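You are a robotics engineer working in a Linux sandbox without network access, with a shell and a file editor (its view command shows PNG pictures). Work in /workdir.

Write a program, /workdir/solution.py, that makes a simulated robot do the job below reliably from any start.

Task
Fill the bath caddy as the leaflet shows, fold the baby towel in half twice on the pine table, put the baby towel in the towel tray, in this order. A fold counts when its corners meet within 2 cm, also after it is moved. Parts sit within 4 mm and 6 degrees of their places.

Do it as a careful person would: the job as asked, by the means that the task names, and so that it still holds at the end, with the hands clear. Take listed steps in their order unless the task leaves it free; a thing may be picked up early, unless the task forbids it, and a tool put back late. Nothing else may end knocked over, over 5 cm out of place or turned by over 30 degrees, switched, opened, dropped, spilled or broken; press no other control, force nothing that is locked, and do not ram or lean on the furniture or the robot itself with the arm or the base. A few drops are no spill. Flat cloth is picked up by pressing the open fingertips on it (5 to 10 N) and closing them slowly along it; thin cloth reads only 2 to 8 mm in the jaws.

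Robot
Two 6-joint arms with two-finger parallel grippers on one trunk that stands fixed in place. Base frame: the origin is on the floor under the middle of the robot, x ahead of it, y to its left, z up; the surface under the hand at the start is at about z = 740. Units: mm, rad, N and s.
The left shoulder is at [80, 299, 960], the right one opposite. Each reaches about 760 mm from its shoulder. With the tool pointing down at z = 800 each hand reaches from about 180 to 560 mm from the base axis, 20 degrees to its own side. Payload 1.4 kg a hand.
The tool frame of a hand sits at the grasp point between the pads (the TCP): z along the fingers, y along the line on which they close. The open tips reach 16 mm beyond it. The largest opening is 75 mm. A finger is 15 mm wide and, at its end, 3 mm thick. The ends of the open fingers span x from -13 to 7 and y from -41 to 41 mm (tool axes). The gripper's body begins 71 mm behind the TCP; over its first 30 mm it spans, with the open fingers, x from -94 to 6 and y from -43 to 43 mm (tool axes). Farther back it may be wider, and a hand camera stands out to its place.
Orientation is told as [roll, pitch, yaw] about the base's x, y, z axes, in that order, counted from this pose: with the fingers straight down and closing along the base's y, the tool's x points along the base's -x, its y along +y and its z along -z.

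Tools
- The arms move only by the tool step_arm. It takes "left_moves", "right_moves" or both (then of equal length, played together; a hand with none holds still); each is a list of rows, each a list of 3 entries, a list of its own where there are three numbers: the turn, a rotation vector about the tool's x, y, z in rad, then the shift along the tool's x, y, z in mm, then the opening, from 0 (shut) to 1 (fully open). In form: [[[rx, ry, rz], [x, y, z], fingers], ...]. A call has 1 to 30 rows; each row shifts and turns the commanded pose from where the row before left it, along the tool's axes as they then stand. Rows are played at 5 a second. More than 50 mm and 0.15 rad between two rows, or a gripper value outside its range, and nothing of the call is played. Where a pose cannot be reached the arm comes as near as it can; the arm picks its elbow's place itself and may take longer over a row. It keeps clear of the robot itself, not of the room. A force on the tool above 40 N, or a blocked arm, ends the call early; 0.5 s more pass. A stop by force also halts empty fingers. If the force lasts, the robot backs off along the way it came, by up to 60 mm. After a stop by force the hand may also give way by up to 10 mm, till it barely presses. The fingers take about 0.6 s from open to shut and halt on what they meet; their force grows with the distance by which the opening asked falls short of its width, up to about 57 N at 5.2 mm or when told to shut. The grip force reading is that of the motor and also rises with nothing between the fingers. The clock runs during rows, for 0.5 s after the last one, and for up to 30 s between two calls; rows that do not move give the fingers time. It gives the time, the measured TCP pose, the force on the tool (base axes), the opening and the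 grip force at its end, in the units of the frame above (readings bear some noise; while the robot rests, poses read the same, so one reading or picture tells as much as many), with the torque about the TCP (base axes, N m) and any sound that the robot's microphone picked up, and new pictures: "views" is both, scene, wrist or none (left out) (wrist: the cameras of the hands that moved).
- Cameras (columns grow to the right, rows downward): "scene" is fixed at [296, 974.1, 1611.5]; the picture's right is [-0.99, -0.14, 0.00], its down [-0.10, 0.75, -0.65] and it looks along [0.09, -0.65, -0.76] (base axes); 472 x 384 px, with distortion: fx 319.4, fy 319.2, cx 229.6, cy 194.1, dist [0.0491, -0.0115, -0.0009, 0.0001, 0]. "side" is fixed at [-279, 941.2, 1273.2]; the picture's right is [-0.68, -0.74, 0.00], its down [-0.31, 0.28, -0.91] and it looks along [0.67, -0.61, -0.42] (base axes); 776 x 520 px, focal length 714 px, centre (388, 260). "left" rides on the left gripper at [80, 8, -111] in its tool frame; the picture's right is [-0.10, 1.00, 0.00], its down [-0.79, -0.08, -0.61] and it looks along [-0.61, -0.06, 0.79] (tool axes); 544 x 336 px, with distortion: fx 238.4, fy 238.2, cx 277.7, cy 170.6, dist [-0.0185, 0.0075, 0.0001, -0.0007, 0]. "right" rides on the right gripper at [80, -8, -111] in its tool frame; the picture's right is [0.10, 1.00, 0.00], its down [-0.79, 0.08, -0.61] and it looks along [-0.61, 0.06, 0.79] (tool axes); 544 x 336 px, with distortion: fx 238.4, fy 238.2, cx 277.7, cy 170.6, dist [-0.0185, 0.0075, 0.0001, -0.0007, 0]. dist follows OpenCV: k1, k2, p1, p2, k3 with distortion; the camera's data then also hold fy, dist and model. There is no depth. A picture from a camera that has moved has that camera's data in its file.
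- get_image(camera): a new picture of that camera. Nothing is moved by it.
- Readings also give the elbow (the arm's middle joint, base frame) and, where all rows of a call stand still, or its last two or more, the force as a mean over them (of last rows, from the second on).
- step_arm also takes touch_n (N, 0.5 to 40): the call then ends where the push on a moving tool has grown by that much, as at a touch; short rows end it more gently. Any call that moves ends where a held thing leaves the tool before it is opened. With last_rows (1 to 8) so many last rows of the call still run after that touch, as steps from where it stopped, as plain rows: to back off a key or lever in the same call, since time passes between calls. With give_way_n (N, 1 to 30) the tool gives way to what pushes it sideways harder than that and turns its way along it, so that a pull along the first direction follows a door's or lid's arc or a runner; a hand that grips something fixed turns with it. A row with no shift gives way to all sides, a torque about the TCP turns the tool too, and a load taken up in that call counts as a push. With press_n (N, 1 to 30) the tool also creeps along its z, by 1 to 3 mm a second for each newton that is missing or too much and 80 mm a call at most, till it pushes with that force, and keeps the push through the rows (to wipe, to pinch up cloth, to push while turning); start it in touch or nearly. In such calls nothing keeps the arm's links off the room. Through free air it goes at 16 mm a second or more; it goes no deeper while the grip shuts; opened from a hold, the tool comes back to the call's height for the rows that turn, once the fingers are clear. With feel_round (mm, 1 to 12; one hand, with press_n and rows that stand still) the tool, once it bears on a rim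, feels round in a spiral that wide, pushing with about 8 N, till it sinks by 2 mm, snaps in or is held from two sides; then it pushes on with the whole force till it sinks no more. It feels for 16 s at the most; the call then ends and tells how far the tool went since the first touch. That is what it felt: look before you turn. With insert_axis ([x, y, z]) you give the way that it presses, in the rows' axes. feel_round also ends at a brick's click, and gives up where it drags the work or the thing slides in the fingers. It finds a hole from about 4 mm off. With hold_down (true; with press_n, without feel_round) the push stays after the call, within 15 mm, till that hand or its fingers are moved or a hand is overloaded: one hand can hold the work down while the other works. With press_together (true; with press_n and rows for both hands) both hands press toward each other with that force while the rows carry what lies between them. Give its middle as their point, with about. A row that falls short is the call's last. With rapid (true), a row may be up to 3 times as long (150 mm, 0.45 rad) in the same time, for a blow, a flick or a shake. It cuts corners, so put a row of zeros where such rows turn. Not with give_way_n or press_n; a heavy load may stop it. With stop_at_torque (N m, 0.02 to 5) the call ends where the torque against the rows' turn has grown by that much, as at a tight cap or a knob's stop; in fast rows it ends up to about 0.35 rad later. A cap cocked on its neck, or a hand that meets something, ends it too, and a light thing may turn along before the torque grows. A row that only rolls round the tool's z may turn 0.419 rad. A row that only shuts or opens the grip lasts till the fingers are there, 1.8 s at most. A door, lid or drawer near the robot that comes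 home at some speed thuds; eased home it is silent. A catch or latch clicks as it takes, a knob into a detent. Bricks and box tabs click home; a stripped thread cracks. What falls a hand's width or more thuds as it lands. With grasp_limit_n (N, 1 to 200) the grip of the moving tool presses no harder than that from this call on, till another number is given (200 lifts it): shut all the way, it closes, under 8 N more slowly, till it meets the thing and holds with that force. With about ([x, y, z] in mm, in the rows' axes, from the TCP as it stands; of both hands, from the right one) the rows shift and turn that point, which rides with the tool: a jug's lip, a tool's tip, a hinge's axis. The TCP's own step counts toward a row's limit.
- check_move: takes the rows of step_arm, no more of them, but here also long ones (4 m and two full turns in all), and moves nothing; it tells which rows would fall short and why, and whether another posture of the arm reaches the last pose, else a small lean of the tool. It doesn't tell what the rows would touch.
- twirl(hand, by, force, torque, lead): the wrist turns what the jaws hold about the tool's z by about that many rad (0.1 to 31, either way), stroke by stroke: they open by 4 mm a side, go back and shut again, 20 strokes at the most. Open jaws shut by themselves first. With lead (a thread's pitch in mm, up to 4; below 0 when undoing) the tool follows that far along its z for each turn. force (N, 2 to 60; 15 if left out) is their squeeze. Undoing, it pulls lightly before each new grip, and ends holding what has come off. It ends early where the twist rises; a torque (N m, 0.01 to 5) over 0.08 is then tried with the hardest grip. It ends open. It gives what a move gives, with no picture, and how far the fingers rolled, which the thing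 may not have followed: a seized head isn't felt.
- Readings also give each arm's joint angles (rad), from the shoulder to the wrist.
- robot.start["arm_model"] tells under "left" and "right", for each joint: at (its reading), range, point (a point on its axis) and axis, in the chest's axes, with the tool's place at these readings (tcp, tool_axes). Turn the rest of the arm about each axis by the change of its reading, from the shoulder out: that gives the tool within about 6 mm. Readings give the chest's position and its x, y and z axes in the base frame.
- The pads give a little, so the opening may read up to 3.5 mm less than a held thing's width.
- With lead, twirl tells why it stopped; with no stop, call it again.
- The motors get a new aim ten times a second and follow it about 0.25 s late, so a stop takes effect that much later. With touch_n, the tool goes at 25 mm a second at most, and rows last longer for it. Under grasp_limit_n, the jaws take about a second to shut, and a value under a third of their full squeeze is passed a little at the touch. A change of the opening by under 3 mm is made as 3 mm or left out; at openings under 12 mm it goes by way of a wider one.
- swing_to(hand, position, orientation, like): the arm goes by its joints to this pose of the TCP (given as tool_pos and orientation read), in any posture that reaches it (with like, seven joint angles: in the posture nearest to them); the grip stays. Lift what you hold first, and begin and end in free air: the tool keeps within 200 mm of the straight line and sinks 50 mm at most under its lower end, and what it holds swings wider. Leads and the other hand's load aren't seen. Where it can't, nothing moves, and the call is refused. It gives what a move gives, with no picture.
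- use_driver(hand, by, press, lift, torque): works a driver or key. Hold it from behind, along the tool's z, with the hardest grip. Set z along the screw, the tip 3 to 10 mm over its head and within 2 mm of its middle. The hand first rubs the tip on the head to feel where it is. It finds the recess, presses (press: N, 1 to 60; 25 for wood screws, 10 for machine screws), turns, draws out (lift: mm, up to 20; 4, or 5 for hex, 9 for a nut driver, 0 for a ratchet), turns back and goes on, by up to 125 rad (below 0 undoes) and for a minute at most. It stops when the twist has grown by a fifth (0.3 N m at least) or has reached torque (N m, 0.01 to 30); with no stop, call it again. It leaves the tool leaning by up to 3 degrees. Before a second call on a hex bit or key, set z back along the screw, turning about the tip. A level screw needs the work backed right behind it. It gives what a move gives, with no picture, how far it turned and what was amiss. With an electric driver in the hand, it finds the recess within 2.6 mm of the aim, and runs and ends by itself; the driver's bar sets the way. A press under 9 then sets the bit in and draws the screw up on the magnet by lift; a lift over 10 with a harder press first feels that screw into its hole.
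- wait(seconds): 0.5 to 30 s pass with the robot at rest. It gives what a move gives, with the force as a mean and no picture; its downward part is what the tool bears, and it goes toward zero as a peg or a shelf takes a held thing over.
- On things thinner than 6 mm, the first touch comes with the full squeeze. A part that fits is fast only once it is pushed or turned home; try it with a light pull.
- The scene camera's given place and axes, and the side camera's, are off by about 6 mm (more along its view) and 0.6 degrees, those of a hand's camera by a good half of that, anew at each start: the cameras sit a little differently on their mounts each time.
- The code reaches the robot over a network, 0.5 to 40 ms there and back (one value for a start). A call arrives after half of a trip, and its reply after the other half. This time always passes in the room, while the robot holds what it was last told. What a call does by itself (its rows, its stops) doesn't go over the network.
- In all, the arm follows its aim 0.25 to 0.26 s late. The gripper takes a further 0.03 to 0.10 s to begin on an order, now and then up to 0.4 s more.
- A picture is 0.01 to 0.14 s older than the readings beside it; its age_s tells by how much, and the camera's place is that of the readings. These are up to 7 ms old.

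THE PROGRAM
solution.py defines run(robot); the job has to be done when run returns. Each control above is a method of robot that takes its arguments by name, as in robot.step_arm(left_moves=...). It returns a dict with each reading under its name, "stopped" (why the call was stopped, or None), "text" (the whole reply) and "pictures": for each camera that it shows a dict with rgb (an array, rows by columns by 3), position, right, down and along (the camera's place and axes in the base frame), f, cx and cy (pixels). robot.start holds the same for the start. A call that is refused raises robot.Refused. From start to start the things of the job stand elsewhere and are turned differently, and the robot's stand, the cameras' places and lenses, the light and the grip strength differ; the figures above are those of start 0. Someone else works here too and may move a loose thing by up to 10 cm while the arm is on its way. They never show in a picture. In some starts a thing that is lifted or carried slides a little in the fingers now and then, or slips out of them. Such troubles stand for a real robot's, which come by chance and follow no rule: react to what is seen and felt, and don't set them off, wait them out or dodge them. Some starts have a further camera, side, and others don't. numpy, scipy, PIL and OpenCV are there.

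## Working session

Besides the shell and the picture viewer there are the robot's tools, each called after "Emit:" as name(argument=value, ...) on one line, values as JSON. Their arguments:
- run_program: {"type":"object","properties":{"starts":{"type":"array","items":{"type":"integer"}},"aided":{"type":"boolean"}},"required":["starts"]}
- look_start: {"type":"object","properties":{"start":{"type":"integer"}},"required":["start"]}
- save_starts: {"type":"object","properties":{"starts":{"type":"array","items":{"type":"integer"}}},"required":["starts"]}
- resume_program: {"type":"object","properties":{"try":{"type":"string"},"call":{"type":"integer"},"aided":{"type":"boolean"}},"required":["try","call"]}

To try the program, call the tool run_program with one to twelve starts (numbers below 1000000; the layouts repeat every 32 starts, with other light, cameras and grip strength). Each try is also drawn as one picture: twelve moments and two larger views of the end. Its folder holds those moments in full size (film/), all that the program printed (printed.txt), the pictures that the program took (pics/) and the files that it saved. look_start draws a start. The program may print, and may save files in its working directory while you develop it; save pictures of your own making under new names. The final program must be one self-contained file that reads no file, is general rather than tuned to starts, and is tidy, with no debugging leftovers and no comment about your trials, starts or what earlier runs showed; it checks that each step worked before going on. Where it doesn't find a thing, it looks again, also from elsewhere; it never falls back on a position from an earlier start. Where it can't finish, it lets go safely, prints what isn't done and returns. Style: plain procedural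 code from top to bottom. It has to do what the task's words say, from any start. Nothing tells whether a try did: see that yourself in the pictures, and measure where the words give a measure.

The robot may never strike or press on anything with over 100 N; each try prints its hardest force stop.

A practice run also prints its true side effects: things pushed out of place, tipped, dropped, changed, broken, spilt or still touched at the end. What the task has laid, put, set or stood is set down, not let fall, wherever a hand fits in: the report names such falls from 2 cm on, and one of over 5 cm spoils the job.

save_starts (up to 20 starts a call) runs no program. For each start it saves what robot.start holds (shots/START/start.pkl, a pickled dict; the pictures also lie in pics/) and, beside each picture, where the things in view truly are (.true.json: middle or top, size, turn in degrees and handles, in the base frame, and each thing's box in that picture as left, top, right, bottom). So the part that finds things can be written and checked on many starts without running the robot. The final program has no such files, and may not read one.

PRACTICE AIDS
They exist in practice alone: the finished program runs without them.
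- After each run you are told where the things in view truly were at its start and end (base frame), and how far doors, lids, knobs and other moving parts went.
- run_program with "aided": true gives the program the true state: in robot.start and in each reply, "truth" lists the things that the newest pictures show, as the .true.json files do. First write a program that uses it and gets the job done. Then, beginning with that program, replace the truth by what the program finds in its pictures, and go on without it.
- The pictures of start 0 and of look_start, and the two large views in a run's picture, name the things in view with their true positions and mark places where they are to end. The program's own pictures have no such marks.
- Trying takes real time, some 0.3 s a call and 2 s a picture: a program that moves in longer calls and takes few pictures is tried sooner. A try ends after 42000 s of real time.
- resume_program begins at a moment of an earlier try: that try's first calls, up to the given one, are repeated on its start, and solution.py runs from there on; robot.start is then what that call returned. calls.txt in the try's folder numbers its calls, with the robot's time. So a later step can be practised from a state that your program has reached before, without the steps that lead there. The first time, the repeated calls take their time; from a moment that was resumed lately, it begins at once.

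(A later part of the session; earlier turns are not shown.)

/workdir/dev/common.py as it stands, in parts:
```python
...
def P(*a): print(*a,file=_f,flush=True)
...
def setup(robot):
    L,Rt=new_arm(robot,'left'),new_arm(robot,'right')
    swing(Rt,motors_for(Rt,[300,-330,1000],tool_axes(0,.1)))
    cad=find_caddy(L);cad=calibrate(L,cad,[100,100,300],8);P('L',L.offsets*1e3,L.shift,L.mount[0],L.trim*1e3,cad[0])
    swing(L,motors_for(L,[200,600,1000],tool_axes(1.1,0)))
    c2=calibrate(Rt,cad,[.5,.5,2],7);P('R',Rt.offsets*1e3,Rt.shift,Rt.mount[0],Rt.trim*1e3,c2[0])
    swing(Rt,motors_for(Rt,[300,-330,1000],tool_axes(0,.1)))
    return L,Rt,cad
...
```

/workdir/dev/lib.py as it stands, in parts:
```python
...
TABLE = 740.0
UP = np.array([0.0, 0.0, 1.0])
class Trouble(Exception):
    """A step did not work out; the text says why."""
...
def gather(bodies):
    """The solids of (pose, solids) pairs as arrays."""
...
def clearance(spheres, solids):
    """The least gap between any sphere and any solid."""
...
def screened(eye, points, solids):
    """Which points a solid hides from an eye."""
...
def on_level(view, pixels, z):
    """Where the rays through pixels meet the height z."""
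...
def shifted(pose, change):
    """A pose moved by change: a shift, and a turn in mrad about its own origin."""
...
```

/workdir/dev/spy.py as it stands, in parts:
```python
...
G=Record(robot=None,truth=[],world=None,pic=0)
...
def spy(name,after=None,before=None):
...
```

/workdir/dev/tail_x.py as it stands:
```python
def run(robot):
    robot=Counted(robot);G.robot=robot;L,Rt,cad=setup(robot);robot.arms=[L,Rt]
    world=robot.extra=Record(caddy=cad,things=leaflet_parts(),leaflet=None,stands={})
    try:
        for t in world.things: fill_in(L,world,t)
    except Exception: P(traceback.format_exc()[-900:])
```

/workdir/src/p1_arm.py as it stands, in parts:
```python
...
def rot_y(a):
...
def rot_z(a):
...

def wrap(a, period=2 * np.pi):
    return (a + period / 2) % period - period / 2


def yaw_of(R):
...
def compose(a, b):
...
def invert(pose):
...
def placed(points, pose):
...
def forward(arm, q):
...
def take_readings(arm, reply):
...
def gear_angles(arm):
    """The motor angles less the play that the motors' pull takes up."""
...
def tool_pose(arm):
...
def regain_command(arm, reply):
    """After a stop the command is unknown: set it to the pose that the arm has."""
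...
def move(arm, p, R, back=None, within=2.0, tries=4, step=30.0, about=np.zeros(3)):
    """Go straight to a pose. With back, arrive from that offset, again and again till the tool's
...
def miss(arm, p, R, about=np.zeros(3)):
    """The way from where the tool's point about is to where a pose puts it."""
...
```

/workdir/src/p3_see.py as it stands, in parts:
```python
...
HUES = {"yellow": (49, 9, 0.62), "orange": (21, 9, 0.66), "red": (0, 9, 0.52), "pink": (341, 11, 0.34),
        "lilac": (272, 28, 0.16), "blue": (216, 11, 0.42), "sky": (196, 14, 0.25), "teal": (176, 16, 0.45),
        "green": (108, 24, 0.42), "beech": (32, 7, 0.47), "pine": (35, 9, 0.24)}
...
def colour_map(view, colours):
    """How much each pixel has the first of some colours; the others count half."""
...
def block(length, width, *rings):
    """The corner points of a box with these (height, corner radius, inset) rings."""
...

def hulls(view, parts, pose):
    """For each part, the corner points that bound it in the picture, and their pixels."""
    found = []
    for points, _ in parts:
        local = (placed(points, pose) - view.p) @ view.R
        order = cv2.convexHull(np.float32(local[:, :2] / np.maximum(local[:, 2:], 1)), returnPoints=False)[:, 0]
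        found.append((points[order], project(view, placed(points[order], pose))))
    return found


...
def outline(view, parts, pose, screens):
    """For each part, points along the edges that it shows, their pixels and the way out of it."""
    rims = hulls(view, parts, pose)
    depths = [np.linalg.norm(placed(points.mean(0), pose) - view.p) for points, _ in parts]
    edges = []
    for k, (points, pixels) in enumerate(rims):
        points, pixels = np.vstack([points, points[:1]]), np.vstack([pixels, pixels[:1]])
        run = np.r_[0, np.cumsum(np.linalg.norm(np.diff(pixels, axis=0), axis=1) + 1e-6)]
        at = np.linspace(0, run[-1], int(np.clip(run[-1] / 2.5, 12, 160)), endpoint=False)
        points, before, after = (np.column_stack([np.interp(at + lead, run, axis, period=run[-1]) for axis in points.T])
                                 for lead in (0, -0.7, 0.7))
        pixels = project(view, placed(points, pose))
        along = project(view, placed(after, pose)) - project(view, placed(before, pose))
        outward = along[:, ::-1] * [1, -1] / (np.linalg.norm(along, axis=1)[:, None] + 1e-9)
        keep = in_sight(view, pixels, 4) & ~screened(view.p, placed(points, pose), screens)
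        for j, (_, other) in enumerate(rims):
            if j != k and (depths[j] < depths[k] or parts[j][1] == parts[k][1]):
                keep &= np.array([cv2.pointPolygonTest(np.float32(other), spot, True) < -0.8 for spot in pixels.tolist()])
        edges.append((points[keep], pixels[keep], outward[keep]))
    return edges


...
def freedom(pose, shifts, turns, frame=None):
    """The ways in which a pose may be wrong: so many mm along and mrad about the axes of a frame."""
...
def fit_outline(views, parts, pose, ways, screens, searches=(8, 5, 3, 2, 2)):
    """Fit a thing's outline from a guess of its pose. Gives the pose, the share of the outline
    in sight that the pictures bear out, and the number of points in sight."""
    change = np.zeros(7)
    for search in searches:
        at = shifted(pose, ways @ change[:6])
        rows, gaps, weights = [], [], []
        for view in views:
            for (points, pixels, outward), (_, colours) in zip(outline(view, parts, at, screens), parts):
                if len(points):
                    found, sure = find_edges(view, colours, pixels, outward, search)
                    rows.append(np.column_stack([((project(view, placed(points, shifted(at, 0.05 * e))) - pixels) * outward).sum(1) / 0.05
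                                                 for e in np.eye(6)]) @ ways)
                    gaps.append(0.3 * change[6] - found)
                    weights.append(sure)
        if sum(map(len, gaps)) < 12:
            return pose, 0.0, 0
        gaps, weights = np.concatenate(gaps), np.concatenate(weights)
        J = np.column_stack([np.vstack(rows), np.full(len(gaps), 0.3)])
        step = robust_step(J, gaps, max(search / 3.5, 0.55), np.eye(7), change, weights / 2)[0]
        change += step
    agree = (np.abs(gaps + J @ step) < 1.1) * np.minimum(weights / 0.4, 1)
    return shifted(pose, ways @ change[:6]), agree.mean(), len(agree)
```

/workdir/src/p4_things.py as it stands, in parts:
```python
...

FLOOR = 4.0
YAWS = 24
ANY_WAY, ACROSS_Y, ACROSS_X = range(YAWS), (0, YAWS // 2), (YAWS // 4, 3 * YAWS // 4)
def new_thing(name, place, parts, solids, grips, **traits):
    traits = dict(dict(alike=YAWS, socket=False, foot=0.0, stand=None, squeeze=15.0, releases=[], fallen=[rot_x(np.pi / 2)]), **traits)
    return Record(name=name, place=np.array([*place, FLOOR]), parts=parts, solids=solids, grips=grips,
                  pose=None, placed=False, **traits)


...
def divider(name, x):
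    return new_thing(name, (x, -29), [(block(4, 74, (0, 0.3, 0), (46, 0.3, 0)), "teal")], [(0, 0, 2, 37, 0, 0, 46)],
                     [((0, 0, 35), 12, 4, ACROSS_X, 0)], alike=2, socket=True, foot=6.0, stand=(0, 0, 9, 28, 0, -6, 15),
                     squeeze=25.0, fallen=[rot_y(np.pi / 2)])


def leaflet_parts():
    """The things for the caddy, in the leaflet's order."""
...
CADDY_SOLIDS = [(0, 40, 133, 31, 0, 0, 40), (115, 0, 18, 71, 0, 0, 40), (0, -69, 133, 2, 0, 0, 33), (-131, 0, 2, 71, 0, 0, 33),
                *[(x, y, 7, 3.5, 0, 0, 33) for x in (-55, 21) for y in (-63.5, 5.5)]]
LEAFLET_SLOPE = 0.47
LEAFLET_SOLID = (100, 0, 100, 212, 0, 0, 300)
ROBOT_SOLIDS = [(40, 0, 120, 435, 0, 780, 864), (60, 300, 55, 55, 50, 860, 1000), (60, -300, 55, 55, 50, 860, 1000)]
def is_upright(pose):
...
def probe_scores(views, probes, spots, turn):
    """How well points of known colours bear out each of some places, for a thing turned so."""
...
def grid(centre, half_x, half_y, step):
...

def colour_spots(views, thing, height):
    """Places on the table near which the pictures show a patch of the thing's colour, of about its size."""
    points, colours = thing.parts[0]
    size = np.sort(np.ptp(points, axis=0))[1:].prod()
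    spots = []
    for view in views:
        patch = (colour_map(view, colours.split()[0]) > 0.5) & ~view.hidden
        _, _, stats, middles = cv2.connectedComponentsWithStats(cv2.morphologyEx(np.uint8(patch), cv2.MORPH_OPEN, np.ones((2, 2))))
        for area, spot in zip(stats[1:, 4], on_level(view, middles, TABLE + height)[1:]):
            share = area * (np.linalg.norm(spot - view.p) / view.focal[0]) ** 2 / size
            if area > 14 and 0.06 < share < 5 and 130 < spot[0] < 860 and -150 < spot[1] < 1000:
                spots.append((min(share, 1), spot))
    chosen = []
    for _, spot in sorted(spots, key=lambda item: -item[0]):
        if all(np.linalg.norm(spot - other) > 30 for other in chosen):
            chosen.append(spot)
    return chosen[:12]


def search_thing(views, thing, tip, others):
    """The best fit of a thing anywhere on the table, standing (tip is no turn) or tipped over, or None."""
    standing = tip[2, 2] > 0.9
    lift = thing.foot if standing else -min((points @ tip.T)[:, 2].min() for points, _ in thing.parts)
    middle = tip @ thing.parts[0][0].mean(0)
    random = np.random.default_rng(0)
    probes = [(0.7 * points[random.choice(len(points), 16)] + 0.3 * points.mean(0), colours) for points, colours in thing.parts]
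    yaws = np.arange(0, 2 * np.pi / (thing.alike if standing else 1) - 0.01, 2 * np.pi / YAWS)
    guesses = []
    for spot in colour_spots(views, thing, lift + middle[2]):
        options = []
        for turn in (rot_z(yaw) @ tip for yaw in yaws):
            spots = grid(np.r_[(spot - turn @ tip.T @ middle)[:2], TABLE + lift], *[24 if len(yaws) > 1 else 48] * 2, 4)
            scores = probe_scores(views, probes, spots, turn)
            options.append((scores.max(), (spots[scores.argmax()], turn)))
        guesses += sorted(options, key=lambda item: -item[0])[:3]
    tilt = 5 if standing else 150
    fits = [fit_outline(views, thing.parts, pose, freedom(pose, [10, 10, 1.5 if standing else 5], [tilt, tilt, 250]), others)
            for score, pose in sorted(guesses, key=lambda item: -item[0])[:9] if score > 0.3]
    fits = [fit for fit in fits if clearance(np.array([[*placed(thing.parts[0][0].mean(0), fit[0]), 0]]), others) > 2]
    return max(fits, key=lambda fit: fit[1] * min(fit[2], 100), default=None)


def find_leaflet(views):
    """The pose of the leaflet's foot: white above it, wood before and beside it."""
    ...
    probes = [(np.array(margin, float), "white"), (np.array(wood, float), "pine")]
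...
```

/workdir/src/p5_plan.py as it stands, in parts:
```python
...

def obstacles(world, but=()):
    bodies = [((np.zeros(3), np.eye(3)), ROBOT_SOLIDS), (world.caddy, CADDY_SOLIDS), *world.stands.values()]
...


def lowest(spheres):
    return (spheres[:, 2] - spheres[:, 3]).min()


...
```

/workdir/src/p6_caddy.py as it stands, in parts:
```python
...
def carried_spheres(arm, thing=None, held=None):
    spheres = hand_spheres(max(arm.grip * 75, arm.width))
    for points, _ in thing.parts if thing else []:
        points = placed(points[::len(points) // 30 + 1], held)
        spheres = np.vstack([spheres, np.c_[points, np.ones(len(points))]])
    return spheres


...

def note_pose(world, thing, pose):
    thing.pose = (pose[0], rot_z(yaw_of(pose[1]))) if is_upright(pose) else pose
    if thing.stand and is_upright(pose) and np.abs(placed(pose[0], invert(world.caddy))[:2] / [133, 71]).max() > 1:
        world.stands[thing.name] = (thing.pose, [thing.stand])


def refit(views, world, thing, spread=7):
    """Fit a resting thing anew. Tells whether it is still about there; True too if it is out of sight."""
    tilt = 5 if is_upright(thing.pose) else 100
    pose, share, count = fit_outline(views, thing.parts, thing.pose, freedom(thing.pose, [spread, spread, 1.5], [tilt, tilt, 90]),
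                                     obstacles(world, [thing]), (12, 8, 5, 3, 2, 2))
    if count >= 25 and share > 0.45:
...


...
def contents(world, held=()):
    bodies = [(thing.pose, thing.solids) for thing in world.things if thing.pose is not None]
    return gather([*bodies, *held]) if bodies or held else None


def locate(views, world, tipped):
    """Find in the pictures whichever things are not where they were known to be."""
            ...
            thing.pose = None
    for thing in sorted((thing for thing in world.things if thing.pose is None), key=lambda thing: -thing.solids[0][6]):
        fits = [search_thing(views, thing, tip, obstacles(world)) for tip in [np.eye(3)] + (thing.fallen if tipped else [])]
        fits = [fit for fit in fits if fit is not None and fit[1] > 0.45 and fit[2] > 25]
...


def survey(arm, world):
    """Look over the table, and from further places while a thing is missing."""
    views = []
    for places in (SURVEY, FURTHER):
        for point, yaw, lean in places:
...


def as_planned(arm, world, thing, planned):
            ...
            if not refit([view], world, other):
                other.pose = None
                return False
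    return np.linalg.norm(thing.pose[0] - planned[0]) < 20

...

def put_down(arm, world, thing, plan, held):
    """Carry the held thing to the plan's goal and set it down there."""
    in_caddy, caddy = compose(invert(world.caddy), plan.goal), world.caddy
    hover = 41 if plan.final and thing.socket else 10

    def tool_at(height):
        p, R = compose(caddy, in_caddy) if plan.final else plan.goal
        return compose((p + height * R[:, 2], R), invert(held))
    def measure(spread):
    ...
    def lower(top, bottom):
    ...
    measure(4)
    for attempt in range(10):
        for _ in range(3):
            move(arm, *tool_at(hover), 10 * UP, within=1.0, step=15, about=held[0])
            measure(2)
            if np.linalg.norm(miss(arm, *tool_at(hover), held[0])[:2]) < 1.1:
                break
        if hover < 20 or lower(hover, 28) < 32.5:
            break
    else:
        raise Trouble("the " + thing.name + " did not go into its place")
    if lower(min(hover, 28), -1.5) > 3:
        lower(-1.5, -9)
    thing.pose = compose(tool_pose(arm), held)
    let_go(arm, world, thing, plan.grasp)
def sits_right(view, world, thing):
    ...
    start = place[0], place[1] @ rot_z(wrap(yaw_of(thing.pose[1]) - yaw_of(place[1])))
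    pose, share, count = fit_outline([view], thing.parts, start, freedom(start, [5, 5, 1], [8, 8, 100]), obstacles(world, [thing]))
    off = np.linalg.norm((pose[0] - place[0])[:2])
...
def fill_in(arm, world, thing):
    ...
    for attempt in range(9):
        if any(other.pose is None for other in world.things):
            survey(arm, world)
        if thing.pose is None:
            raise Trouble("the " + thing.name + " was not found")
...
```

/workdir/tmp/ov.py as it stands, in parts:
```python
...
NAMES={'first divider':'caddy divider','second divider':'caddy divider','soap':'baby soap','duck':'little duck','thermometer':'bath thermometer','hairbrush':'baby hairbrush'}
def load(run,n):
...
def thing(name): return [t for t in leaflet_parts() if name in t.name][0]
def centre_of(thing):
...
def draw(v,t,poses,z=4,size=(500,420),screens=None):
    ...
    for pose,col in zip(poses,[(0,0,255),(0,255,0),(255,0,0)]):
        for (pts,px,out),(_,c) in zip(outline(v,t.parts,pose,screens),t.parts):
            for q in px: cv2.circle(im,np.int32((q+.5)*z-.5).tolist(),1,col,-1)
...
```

View /workdir/tmp/a.png

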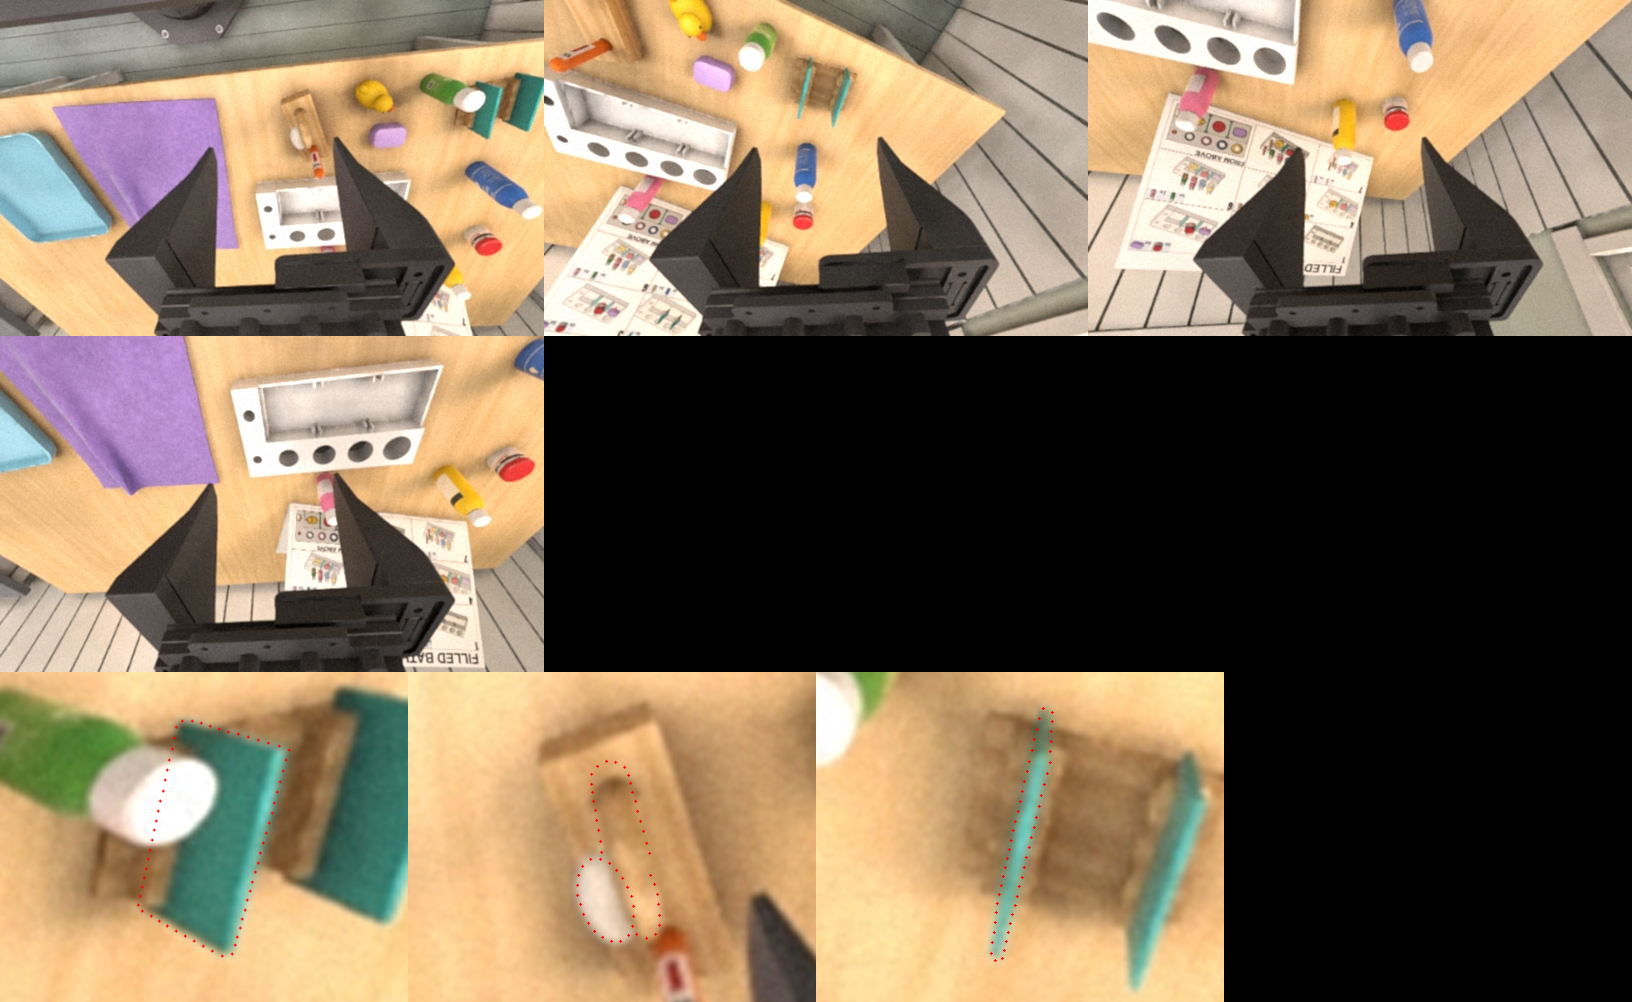

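```bash
cd /workdir && python3 - <<'E'
import re
t=open('src/p3_see.py').read()
t=t.replace('"lilac": (272, 28, 0.16)','"lilac": (295, 50, 0.14)')
t=t.replace('''def hulls(view, parts, pose):''','''def facing(view, parts, pose):
    """The parts without flat ones that are seen from behind or so slantwise that they shine."""
    eye = placed(view.p, invert(pose))
    return [(points, colours) for points, colours in parts
            if len(points) > 4 or np.dot(unit(np.cross(*(points[1:3] - points[0]))), unit(eye - points.mean(0))) > 0.13]


def hulls(view, parts, pose):''')
t=t.replace('''    rims = hulls(view, parts, pose)
''','''    parts = facing(view, parts, pose)
    rims = hulls(view, parts, pose)
''')
t=t.replace("edges.append((points[keep], pixels[keep], outward[keep]))","edges.append((points[keep], pixels[keep], outward[keep], parts[k][1]))")
t=t.replace('"""For each part, points along the edges that it shows, their pixels and the way out of it."""','"""For each part, points along the edges that it shows, their pixels, the way out of it and its colours."""')
t=t.replace("for (points, pixels, outward), (_, colours) in zip(outline(view, parts, at, screens), parts):","for points, pixels, outward, colours in outline(view, parts, at, screens):")
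t=t.replace("rows, gaps, weights = [], [], []","rows, gaps, weights, plain = [], [], [], []")
t=t.replace("""                    weights.append(sure)
""","""                    weights.append(sure)
                    plain.append(np.full(len(sure), 0.3 if colours == "beech" else 1))
""")
t=t.replace("return shifted(pose, ways @ change[:6]), agree.mean(), len(agree)","return shifted(pose, ways @ change[:6]), np.average(agree, weights=np.concatenate(plain)), len(agree)")
t=t.replace('''def facing(''','''def faces(length, width, height):
    """The corner points of each face of a box, counterclockwise as seen from outside."""
    corners = np.array([[x * length / 2, y * width / 2, z] for x in (-1, 1) for y in (-1, 1) for z in (0, height)])
    return [corners[list(face)] for face in ((1, 5, 7, 3), (0, 2, 6, 4), (0, 1, 3, 2), (4, 6, 7, 5), (0, 4, 5, 1), (2, 3, 7, 6))]


def facing(''')
open('src/p3_see.py','w').write(t)
a=open('src/p1_arm.py').read()
a=a.replace("def wrap(","def unit(vector):\n    return vector / np.linalg.norm(vector)\n\n\ndef wrap(")
open('src/p1_arm.py','w').write(a)

t=open('src/p4_things.py').read()
t=t.replace("FLOOR = 4.0","FLOOR = 6.0")
t=t.replace('''[(block(4, 74, (0, 0.3, 0), (46, 0.3, 0)), "teal")]''','''[(face, "teal") for face in faces(4, 74, 46)]''')
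t=t.replace("[((0, 0, 35), 12, 4, ACROSS_X, 0)]","[((0, 0, 35), 14, 4, ACROSS_X, 0)]").replace("squeeze=25.0","squeeze=45.0")
t=t.replace('''    return Record(name=name, place=np.array([*place, FLOOR]), parts=parts, solids=solids, grips=grips,
                  pose=None, placed=False, **traits)''','''    return Record(name=name, place=np.array([*place, FLOOR]), parts=parts, solids=solids, grips=grips,
                  points=np.vstack([points for points, _ in parts]), pose=None, placed=False, **traits)''')
i=t.index('def colour_spots');j=t.index('def find_leaflet')
t=t[:i]+'''def colour_spots(views, thing, height):
    """Places on the table near which the pictures show a patch of the thing's colour, of about its size."""
    points, colours = thing.parts[0]
    size = np.sort(np.ptp(points, axis=0))[1:].prod() * (6 if len(points) == 4 else 1)
    spots = []
    for view in views:
        patch = (colour_map(view, colours.split()[0]) > 0.5) & ~view.hidden
        _, _, stats, middles = cv2.connectedComponentsWithStats(cv2.morphologyEx(np.uint8(patch), cv2.MORPH_OPEN, np.ones((2, 2))))
        for area, spot in zip(stats[1:, 4], on_level(view, middles, TABLE + height)[1:]):
            share = area * (np.linalg.norm(spot - view.p) / view.focal[0]) ** 2 / size
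            if area > 14 and 0.06 < share < 5 and 130 < spot[0] < 860 and -150 < spot[1] < 1000:
                spots.append((min(share, 1), spot))
    chosen = []
    for _, spot in sorted(spots, key=lambda item: -item[0]):
        if all(np.linalg.norm(spot - other) > 25 for other in chosen):
            chosen.append(spot)
    return chosen[:14]


def search_thing(views, thing, tip, others):
    """The best fit of a thing anywhere on the table, standing (tip is no turn) or tipped over, or None."""
    standing = tip[2, 2] > 0.9
    lift = thing.foot if standing else -(thing.points @ tip[2]).min()
    middle, solids = thing.parts[0][0].mean(0), gather(others)
    random = np.random.default_rng(0)
    probes = [(0.7 * points[random.choice(len(points), 16)] + 0.3 * points.mean(0), colours) for points, colours in thing.parts]
    yaws = np.arange(0, 2 * np.pi / (thing.alike if standing else 1) - 0.01, 2 * np.pi / YAWS)

    def is_free(pose):
        return clearance(np.array([[*placed(middle, pose), 0]]), solids) > 2

    guesses = []
    for spot in colour_spots(views, thing, lift + middle @ tip[2]):
        options = []
        for turn in (rot_z(yaw) @ tip for yaw in yaws):
            spots = grid(np.r_[(spot - turn @ middle)[:2], TABLE + lift], *[24 if len(yaws) > 1 else 48] * 2, 4)
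            scores = probe_scores(views, probes, spots, turn)
            options.append((scores.max(), (spots[scores.argmax()], turn)))
        guesses += sorted((option for option in options if is_free(option[1])), key=lambda item: -item[0])[:3]
    tilt = 5 if standing else 150
    fits = [fit_outline(views, thing.parts, pose, freedom(pose, [10, 10, 1.5 if standing else 5], [tilt, tilt, 250]),
                        gather(others + [(pose, [thing.stand])]) if standing and thing.stand else solids)
            for score, pose in sorted(guesses, key=lambda item: -item[0])[:9] if score > 0.3]
    return max((fit for fit in fits if is_free(fit[0])), key=lambda fit: fit[1] * min(fit[2], 100), default=None)


'''+t[j:]
open('src/p4_things.py','w').write(t)

s=open('src/p5_plan.py').read()
s=s[:s.index('def obstacles')]+'''def bodies(world, but=()):
    """The pose and solids of all that is known to stand about."""
    found = [((np.zeros(3), np.eye(3)), ROBOT_SOLIDS), (world.caddy, CADDY_SOLIDS), *world.stands.values()]
    if world.leaflet is not None:
        found.append(((world.leaflet[0], world.leaflet[1] @ rot_y(np.arctan(LEAFLET_SLOPE))), [LEAFLET_SOLID]))
    return found + [(thing.pose, thing.solids) for thing in world.things
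                    if thing.pose is not None and all(thing is not other for other in but)]


def obstacles(world, but=()):
    return gather(bodies(world, but))


'''+s[s.index('def lowest'):]
open('src/p5_plan.py','w').write(s)

s=open('src/p6_caddy.py').read()
s=s.replace("search_thing(views, thing, tip, obstacles(world))","search_thing(views, thing, tip, bodies(world))")
s=s.replace('''    bodies = [(thing.pose, thing.solids) for thing in world.things if thing.pose is not None]
    return gather([*bodies, *held]) if bodies or held else None''','''    found = [*held] + [(thing.pose, thing.solids) for thing in world.things if thing.pose is not None]
    return gather(found) if found else None''')
s=s.replace('''    tilt = 5 if is_upright(thing.pose) else 100
    pose, share, count = fit_outline(views, thing.parts, thing.pose, freedom(thing.pose, [spread, spread, 1.5], [tilt, tilt, 90]),
''','''    start, tilt = thing.pose, 100
    if is_upright(start):
        start, tilt = (np.r_[start[0][:2], TABLE + (FLOOR if in_caddy(world, start[0]) else thing.foot)], start[1]), 5
    pose, share, count = fit_outline(views, thing.parts, start, freedom(start, [spread, spread, 1.5], [tilt, tilt, 90]),
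''')
s=s.replace('''def note_pose(''','''def in_caddy(world, point):
    return np.abs(placed(point, invert(world.caddy))[:2] / [133, 71]).max() < 1


def note_pose(''')
s=s.replace("np.abs(placed(pose[0], invert(world.caddy))[:2] / [133, 71]).max() > 1:\n        world.stands","not in_caddy(world, pose[0]):\n        world.stands")
s=s.replace("in_caddy, caddy = compose","inside, caddy = compose").replace("compose(caddy, in_caddy)","compose(caddy, inside)")
s=s.replace('''    for points, _ in thing.parts if thing else []:
        points = placed(points[::len(points) // 30 + 1], held)
''','''    if thing:
        points = placed(thing.points[::len(thing.points) // 70 + 1], held)
''')
open('src/p6_caddy.py','w').write(s)
E
sed -i 's/for (pts,px,out),(_,c) in zip(outline(v,t.parts,pose,screens),t.parts):/for pts,px,out,c in outline(v,t.parts,pose,screens):/' tmp/ov.py
dev/build.sh; cd tmp; python3 ov.py 045 97:first 100:first 104:first 110:first 126:first 180:first 183:first 188:first 200:first 251:soap 254:soap 257:soap 265:soap 294:soap 300:soap 206:second
cat > z10.py <<'E'
from ov import *
import time
def check(run,ns):
    VT=[load(run,n) for n in ns];V=[v for v,_ in VT];T={t['name']+(str(t['centre']) if 'div' in t['name'] else ''):t for _,x in VT for t in x}
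    c=T['bath caddy'];w=Record(caddy=(np.array([*c['centre'][:2],740.]),rot_z(np.radians(c['yaw']))),things=leaflet_parts(),leaflet=find_leaflet(V)[0],stands={})
    import lib;S={};f0=lib.search_thing
    def f(v,t,*a):
        r=f0(v,t,*a);S[t.name]=r;return r
    lib.search_thing=f;t0=time.time();locate(V,w,False);lib.search_thing=f0;o=[]
    for t in w.things:
        r=S[t.name]
        if r is None: o.append(t.name[:5]+' NONE');continue
        c=placed(centre_of(t),r[0]);x=[x for x in T.values() if x['name']==NAMES.get(t.name,t.name)]
        if not x: o.append(t.name[:5]+' notruth s%.2f'%r[1]);continue
        x=min(x,key=lambda x:np.linalg.norm(x['centre']-c));e=np.linalg.norm(c-x['centre']);y=np.degrees(wrap(yaw_of(r[0][1])-np.radians(x['yaw']),2*np.pi/t.alike)) if t.alike<3 else 0
        o.append('%s %.0f%s s%.2f n%d%s'%(t.name[:5],e,' y%.0f'%y if t.alike<3 else '',r[1],r[2],' !!' if t.pose is None or e>10 or abs(y)>15 else ''))
    print(run,'%.0fs'%(time.time()-t0),'|'.join(o),flush=True)
if __name__=='__main__':
    for run in sys.argv[1:]:
        ns=sorted(int(f.split('/v')[-1][:-4]) for f in glob.glob('/workdir/runs/%s*/v*.pkl'%run));m=min(int(f.split('state')[-1][:-4]) for f in glob.glob('/workdir/runs/%s*/state*.pkl'%run))
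        check(run,[n for n in ns if n>m][:4])
E
python3 z10.py 045
```

```text
97:first [0.19 1.28 0.12] (np.float64(0.6603990979492664), 72)
100:first [ 1.6   0.29 -0.52] (np.float64(0.8096406591080484), 84)
104:first [ 1.4   0.04 -0.86] (np.float64(0.8377050462457323), 97)
110:first [-0.24 -0.73 -0.54] (np.float64(0.8975868140751461), 53)
126:first [ 2.2  -0.49 -0.05] (np.float64(0.8686578374988628), 53)
180:first [-0.15 -1.17 -0.43] (np.float64(0.8416156484967187), 84)
183:first [-0.54 -1.03 -0.49] (np.float64(0.862636559539371), 99)
188:first [ 0.52 -1.65 -0.47] (np.float64(0.765343438833952), 48)
200:first [ 1.51 -0.94 -0.24] (np.float64(0.6439297771453858), 50)
251:soap [-1.96 -0.54  1.72] (np.float64(0.7166666666666667), 60)
254:soap [-0.48 -1.08  1.66] (np.float64(0.7763157894736842), 76)
257:soap [-0.54 -1.37  1.73] (np.float64(0.9021739130434783), 92)
265:soap [-0.16 -2.52  1.02] (np.float64(0.9428571428571428), 70)
294:soap [-1.37  1.27  0.9 ] (np.float64(0.6566507281401218), 78)
300:soap [-0.36  0.75  0.66] (np.float64(0.5954681681959253), 76)
206:second [-1.01 -0.46 -0.39] (np.float64(0.7517903506396765), 83)
045 3s first NONE|secon NONE|soap 2 y0 s0.62 n90|cream 4 s0.66 n201|duck 3 y-2 s0.74 n85|bath  4 s0.77 n202|shamp 3 s0.65 n249|body  4 s0.68 n171|massa 2 s0.57 n141|therm 3 s0.66 n72|hairb 150 y-129 s0.19 n128 !!
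```

```bash
cd /workdir && python3 - <<'E'
t=open('src/p3_see.py').read()
i=t.index('def faces(');j=t.index('def hulls')
t=t[:i]+'''def plate(length, width, height):
    return np.array([[x * length / 2, y * width / 2, z] for x in (-1, 1) for y in (-1, 1) for z in (0, height)])


def facing(view, parts, pose):
    """The parts, a plate as those of its faces that are not seen from behind or so slantwise that they shine."""
    points, colours = parts[0]
    if len(points) > 8:
        return parts
    eye = placed(view.p, invert(pose))
    faces = [points[list(face)] for face in ((1, 5, 7, 3), (0, 2, 6, 4), (0, 1, 3, 2), (4, 6, 7, 5), (0, 4, 5, 1), (2, 3, 7, 6))]
    return [(face, colours) for face in faces if unit(face.mean(0) - points.mean(0)) @ unit(eye - face.mean(0)) > 0.13]


'''+t[j:]
open('src/p3_see.py','w').write(t)
t=open('src/p4_things.py').read()
t=t.replace('''[(face, "teal") for face in faces(4, 74, 46)]''','''[(plate(4, 74, 46), "teal")]''').replace(" * (6 if len(points) == 4 else 1)","")
t=t.replace("def search_thing(views, thing, tip, others):","def search_thing(views, thing, tip, others, hints):")
t=t.replace('''    for spot in colour_spots(views, thing, lift + middle @ tip[2]):
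''','''    for spot in colour_spots(views, thing, lift + middle @ tip[2], solids) + hints:
''')
t=t.replace("def colour_spots(views, thing, height):","def colour_spots(views, thing, height, known):")
t=t.replace('''            if area > 14 and 0.06 < share < 5 and 130 < spot[0] < 860 and -150 < spot[1] < 1000:
                spots.append((min(share, 1), spot))''','''            if area > 14 and 0.06 < share < 5 and 130 < spot[0] < 860 and -150 < spot[1] < 1000:
                spots.append((min(share, 1) - screened(view.p, 3 * spot[None] - 2 * view.p, known)[0], spot))''')
t=t.replace("key=lambda item: -item[0])[:9] if score > 0.3]","key=lambda item: -item[0])[:14] if score > 0.3]")
open('src/p4_things.py','w').write(t)
s=open('src/p6_caddy.py').read()
s=s.replace('''        fits = [search_thing(views, thing, tip, bodies(world)) for tip in [np.eye(3)] + (thing.fallen if tipped else [])]
''','''        beside = [p + 55 * rot_z(turn)[:, 0] for (p, _), _ in world.stands.values() for turn in np.arange(8) * np.pi / 4]
        fits = [search_thing(views, thing, np.eye(3), bodies(world), beside if thing.stand else [])]
        fits += [search_thing(views, thing, tip, bodies(world), []) for tip in thing.fallen if tipped]
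''')
s=s.replace("key=lambda thing: -thing.solids[0][6]):","key=lambda thing: (thing.foot, -thing.solids[0][6])):")
# insertion experiment
s=s.replace('''    for attempt in range(10):
        for _ in range(3):
            move(arm, *tool_at(hover), 10 * UP, within=1.0, step=15, about=held[0])
            measure(2)
            if np.linalg.norm(miss(arm, *tool_at(hover), held[0])[:2]) < 1.1:
                break
        if hover < 20 or lower(hover, 28) < 32.5:
            break
    else:
        raise Trouble("the " + thing.name + " did not go into its place")
    if lower(min(hover, 28), -1.5) > 3:
        lower(-1.5, -9)
''','''    for attempt in range(6):
        for _ in range(3):
            move(arm, *tool_at(hover), 12 * UP, within=1.2, step=15, about=held[0])
            if hover > 20:
                measure(2)
            if np.linalg.norm(miss(arm, *tool_at(hover), held[0])[:2]) < 1.5:
                break
        if hover < 20 or lower(hover, 23) < 28 or feel_in(arm) and lower(20, 18) < 26:
            break
    else:
        raise Trouble("the " + thing.name + " did not go into its place")
    if lower(min(hover, 18), -2) > 3:
        lower(-2, -9)
''')
s=s.replace('''def put_down(''','''def feel_in(arm):
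    reply = arm.robot.step_arm(**{arm.hand + "_moves": [[[0, 0, 0], [0, 0, 0], 0]] * 2}, press_n=8, feel_round=4,
                               insert_axis=(-tool_pose(arm)[1][2]).tolist())
    take_readings(arm, reply)
    regain_command(arm, reply)
    return reply


def put_down(''')
s=s.replace("hover = 41 if","hover = 40 if")
s=s.replace("        if any(other.pose is None for other in world.things):\n            survey(arm, world)\n","        if thing.pose is None or world.doubted:\n            survey(arm, world)\n")
s=s.replace("                other.pose = None\n                return False","                other.pose, world.doubted = None, True\n                return False")
s=s.replace('''    views = []
    for places in''','''    views, world.doubted = [], False
    for places in''')
s=s.replace("freedom(start, [5, 5, 1], [8, 8, 100])","freedom(start, [5, 5, 1.2], [25, 25, 100])")
open('src/p6_caddy.py','w').write(s)
E
sed -i 's/leaflet=None,stands={})/leaflet=None,stands={},doubted=True)/' dev/tail_x.py
cat >> dev/spy.py <<'E'
spy('feel_in',lambda r,arm:P('  FEEL',G.robot.n,r['stopped'],[l for l in r['text'].split('\n') if ':' not in l[:25]][:4]))
_follow=follow
def follow(*tracks,**k):
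    r=_follow(*tracks,**k);arm,ps=tracks[0]
    if arm.hand=='left' and G.thing is not None:
        e=forward(arm,ps[-1]+arm.offsets)[0]-tool_pose(arm)[0]
        if k.get('learn')==0.6: print(json.dumps([G.robot.n,list(ps[-1]),list(ps[-5]),list(arm.q),list(arm.command),list(gear_angles(arm)),list(e)]),file=_g,flush=True)
        if k.get('learn')==0: P('   low',G.robot.n,'z%.0f'%tool_pose(arm)[0][2],e)
    return r
_g=open('land.txt','w')
E
sed -i "s/^spy('move'.*/spy('move',lambda r,arm,p,R,back=None,**k:P('  move',G.robot.n,r) if back is not None and np.linalg.norm(r)>2 else None)/" dev/spy.py
sed -i "s/;P('L',L.offsets\*1e3,L.shift,L.mount\[0\],L.trim\*1e3,cad\[0\])//; s/;P('R',Rt.offsets\*1e3,Rt.shift,Rt.mount\[0\],Rt.trim\*1e3,c2\[0\])//" dev/common.py
dev/build.sh dev/common.py dev/spy.py dev/tail_x.py; cd tmp; python3 z10.py 045
```

```text
045 4s first 10 y-76 s0.12 n64 !!|secon 10 y-76 s0.12 n64 !!|soap 2 y0 s0.62 n90|cream 4 s0.66 n201|duck 3 y-2 s0.74 n85|bath  4 s0.77 n202|shamp 3 s0.65 n249|body  4 s0.68 n171|massa 2 s0.57 n141|therm 3 s0.66 n72|hairb 2 y6 s0.72 n41
```

Emit:
run_program(starts=[10,34], aided=true)

```text
start 10: the program ran to its end; ended at 154 s after 94 calls; force stops 0; side effects: none; picture: runs/046_start10/film.png
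truly, at the start (base frame, mm): bath caddy middle [509.0, 408.0, 760.0], turned -90.0 degrees; bath foam bottle middle [640.0, 632.0, 802.0], turned 59.0 degrees; shampoo bottle middle [447.0, 669.0, 799.0], turned 23.0 degrees; body milk bottle middle [631.0, 406.0, 794.0], turned -1.0 degrees; massage oil bottle middle [287.0, 553.0, 789.0], turned -96.0 degrees; caddy divider middle [318.0, 673.0, 769.0], turned -83.0 degrees; caddy divider middle [325.0, 622.0, 769.0], turned -83.0 degrees; baby soap middle [361.0, 499.0, 752.0], turned -90.0 degrees; cream jar middle [613.0, 723.0, 763.0], turned -1.0 degrees; little duck middle [292.0, 465.0, 764.0], turned 53.0 degrees; baby hairbrush middle [305.0, 357.0, 805.0], turned -74.0 degrees; bath thermometer middle [363.0, 377.0, 797.0], turned -74.0 degrees; baby towel middle [440.0, 95.0, 745.0], its own corners [[278.0, 233.0, 743.0], [266.0, -26.0, 743.0], [602.0, -21.0, 743.0], [616.0, 205.0, 743.0]], 96% lying open; pine table top [645.0, 250.0, 740.0], turned -90.0 degrees; towel tray top [416.0, -143.0, 744.0], turned -85.0 degrees; brush block middle [334.0, 368.0, 756.0], turned -74.0 degrees
truly, at the end (base frame, mm): bath caddy middle [509.0, 408.0, 760.0], turned -90.0 degrees; bath foam bottle middle [640.0, 632.0, 802.0], turned 59.0 degrees; shampoo bottle middle [447.0, 669.0, 799.0], turned 23.0 degrees; body milk bottle middle [631.0, 406.0, 794.0], turned -1.0 degrees; massage oil bottle middle [287.0, 553.0, 789.0], turned -96.0 degrees; caddy divider middle [318.0, 673.0, 769.0], turned -83.0 degrees; caddy divider middle [325.0, 622.0, 769.0], turned -83.0 degrees; baby soap middle [361.0, 499.0, 752.0], turned -90.0 degrees; cream jar middle [613.0, 723.0, 763.0], turned -1.0 degrees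; little duck middle [292.0, 465.0, 764.0], turned 53.0 degrees; baby hairbrush middle [305.0, 357.0, 805.0], turned -74.0 degrees; bath thermometer middle [363.0, 377.0, 797.0], turned -74.0 degrees; baby towel middle [440.0, 95.0, 745.0], its own corners [[278.0, 233.0, 743.0], [266.0, -26.0, 743.0], [602.0, -21.0, 743.0], [616.0, 205.0, 743.0]], 96% lying open; pine table top [645.0, 250.0, 740.0], turned -90.0 degrees; towel tray top [416.0, -143.0, 744.0], turned -85.0 degrees; brush block middle [334.0, 368.0, 756.0], turned -74.0 degrees

start 34: the program ran to its end; ended at 288 s after 194 calls; force stops 0; side effects: none; picture: runs/046_start34/film.png
truly, at the start (base frame, mm): bath caddy middle [464.0, 318.0, 760.0], turned -92.0 degrees; bath foam bottle middle [516.0, 555.0, 802.0], turned -66.0 degrees; shampoo bottle middle [469.0, 700.0, 799.0], turned 146.0 degrees; body milk bottle middle [608.0, 455.0, 794.0], turned -162.0 degrees; massage oil bottle middle [320.0, 694.0, 789.0], turned 178.0 degrees; caddy divider middle [361.0, 597.0, 769.0], turned -87.0 degrees; caddy divider middle [364.0, 545.0, 769.0], turned -87.0 degrees; baby soap middle [285.0, 625.0, 752.0], turned -90.0 degrees; cream jar middle [309.0, 470.0, 763.0], turned -91.0 degrees; little duck middle [300.0, 370.0, 764.0], turned 152.0 degrees; baby hairbrush middle [275.0, 222.0, 805.0], turned -104.0 degrees; bath thermometer middle [336.0, 210.0, 797.0], turned -104.0 degrees; baby towel middle [433.0, 31.0, 745.0], its own corners [[263.0, 159.0, 743.0], [266.0, -101.0, 743.0], [602.0, -75.0, 743.0], [602.0, 152.0, 743.0]], 94% lying open; pine table top [595.0, 200.0, 740.0], turned -90.0 degrees; towel tray top [483.0, -239.0, 744.0], turned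 -100.0 degrees; brush block middle [306.0, 217.0, 756.0], turned -104.0 degrees
truly, at the end (base frame, mm): bath caddy middle [463.0, 318.0, 760.0], turned -92.0 degrees; bath foam bottle middle [516.0, 555.0, 802.0], turned -66.0 degrees; shampoo bottle middle [469.0, 700.0, 799.0], turned 146.0 degrees; body milk bottle middle [608.0, 455.0, 794.0], turned -162.0 degrees; massage oil bottle middle [320.0, 694.0, 789.0], turned 178.0 degrees; caddy divider middle [435.0, 374.0, 769.0], turned -92.0 degrees; caddy divider middle [433.0, 298.0, 769.0], turned -92.0 degrees; baby soap middle [291.0, 618.0, 752.0], turned -87.0 degrees; cream jar middle [309.0, 470.0, 763.0], turned -91.0 degrees; little duck middle [300.0, 370.0, 764.0], turned 152.0 degrees; baby hairbrush middle [275.0, 222.0, 805.0], turned -104.0 degrees; bath thermometer middle [336.0, 210.0, 797.0], turned -104.0 degrees; baby towel middle [433.0, 31.0, 745.0], its own corners [[263.0, 159.0, 743.0], [266.0, -101.0, 743.0], [602.0, -75.0, 743.0], [602.0, 152.0, 743.0]], 94% lying open; pine table top [595.0, 200.0, 740.0], turned -90.0 degrees; towel tray top [483.0, -239.0, 744.0], turned -100.0 degrees; slotted block middle [363.0, 570.0, 750.0], turned -86.0 degrees
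```

```bash
cd /workdir && for d in runs/046*; do echo $d; grep -v "^  refit\|^  caddy\|^  hand" $d/log.txt | cut -c1-330; done
```

```text
runs/046_start10
== first divider mark 53
survey 94 [('first', 'None'), ('secon', 'None'), ('soap', 'e-1,1,-4 y4 t0/0'), ('cream', 'e1,4,3 t0/0'), ('duck', 'e-1,2,-1 y-3 t0/0'), ('bath ', 'e2,4,2 t0/0'), ('shamp', 'e1,2,2 t0/0'), ('body ', 'e3,4,-1 t0/0'), ('massa', 'e-2,2,-2 t0/0'), ('therm', 'e2,1,1 t0/0'), ('hairb', 'e-1,-4,2 y6 t0/0')] [740. 550. 740.]
Traceback (most recent call last):
  File "solution.py", line 1504, in run
    for t in world.things: fill_in(L,world,t)
                           ~~~~~~~^^^^^^^^^^^
  File "solution.py", line 1444, in g
    r=f(*a,**k)
  File "solution.py", line 1370, in fill_in
    raise Trouble("the " + thing.name + " was not found")
<run_path>.Trouble: the first divider was not found

runs/046_start34
== first divider mark 51
survey 92 [('first', 'e4,3,-1 y-1 t0/0'), ('secon', 'e12,-20,-26 y-77 t91/0'), ('soap', 'e6,5,-2 y-1 t0/0'), ('cream', 'e3,3,0 t0/0'), ('duck', 'e-3,2,1 y-1 t0/0'), ('bath ', 'e6,1,2 t0/0'), ('shamp', 'e8,2,2 t0/0'), ('body ', 'e2,-1,0 t0/0'), ('massa', 'e7,4,2 t0/0'), ('therm', 'e-2,-1,-0 t0/0'), ('hairb', 'e-3,-0,0 y-0 t0/0')]
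PLAN 92 first divider final c2 (0, 18) l0.0 [364.6 599.6 744.8]
 picked 95 False w 18.2
survey 112 [('first', 'e4,3,-1 y-0 t0/0'), ('secon', 'e3,3,-1 y-0 t0/0'), ('soap', 'e4,6,-2 y2 t0/0'), ('cream', 'e3,4,0 t0/0'), ('duck', 'e-2,4,1 y-1 t0/0'), ('bath ', 'e7,1,0 t0/0'), ('shamp', 'e8,1,1 t0/0'), ('body ', 'e6,-2,-2 t0/0'), ('massa', 'e7,5,2 t0/0'), ('therm', 'e-5,2,-0 t0/0'), ('hairb', 'e-3,2,-0 y-0 t0/0')] [760.
PLAN 112 first divider final c2 (0, 18) l0.0 [364.5 600.3 745.1]
 picked 124 True w 3.0
   low 138 z807 [0.3 0.5 0.2]
   low 139 z783 [-0.2 -0.2 -0.7]
 letgo 139 z 1.1 [-0.5, -0.9, 3.1]
 SITS 143 first divider True s0.85 n44 (array([-0.3, -1.6, -0.1]), -180) TRUE off [ 0.  -0.9  0. ] yaw 0 tilt 0
== second divider mark 143
PLAN 143 second divider final c2 (0, 18) l0.0 [370.3 547.4 745.3]
 picked 154 True w 3.0
  move 167 [6.2 1.  0.6]
   low 176 z807 [-0.6 -0.  -0.7]
   low 177 z782 [-0.5  0.5 -1.6]
 letgo 177 z 1.6 [0.4, 0.0, 3.9]
 SITS 181 second divider True s0.82 n45 (array([ 0. , -1.7, -0. ]), -180) TRUE off [ 0.  -0.3  0. ] yaw 0 tilt 0
== soap mark 181
PLAN 181 soap final c4 (0, 0) l0.5 [290.5 628.9 742.7]
  move 188 [-1.8  0.6 -1.2]
 picked 192 True w 35.8
          ~~~~~~~^^^^^^^^^^^
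  File "solution.py", line 1444, in g
    r=f(*a,**k)
  File "solution.py", line 1372, in fill_in
    if transfer(arm, world, moved, plan) and plan.final:
       ~~~~~~~~^^^^^^^^^^^^^^^^^^^^^^^^^
  File "solution.py", line 1359, in transfer
    follow((arm, line(arm, (p, R), (p + 45 * UP, R), 12)), learn=0.15)
    ~~~~~~^^^^^^^^^^^^^^^^^^^^^^^^^^^^^^^^^^^^^^^^^^^^^^^^^^^^^^^^^^^^
  File "solution.py", line 1493, in follow
    r=_follow(*tracks,**k);arm,ps=tracks[0]
  File "solution.py", line 254, in follow
    reply = play([(arm, commands + commands[-1:] * rest, [arm.grip] * (len(commands) + rest))
                  for arm, commands, _ in plans], **options)
  File "solution.py", line 234, in play
    raise Trouble(str(reply["stopped"]))
<run_path>.Trouble: stopped in row 5 (left hand): the held thing left the tool; the commanded pose is now the measured one
```

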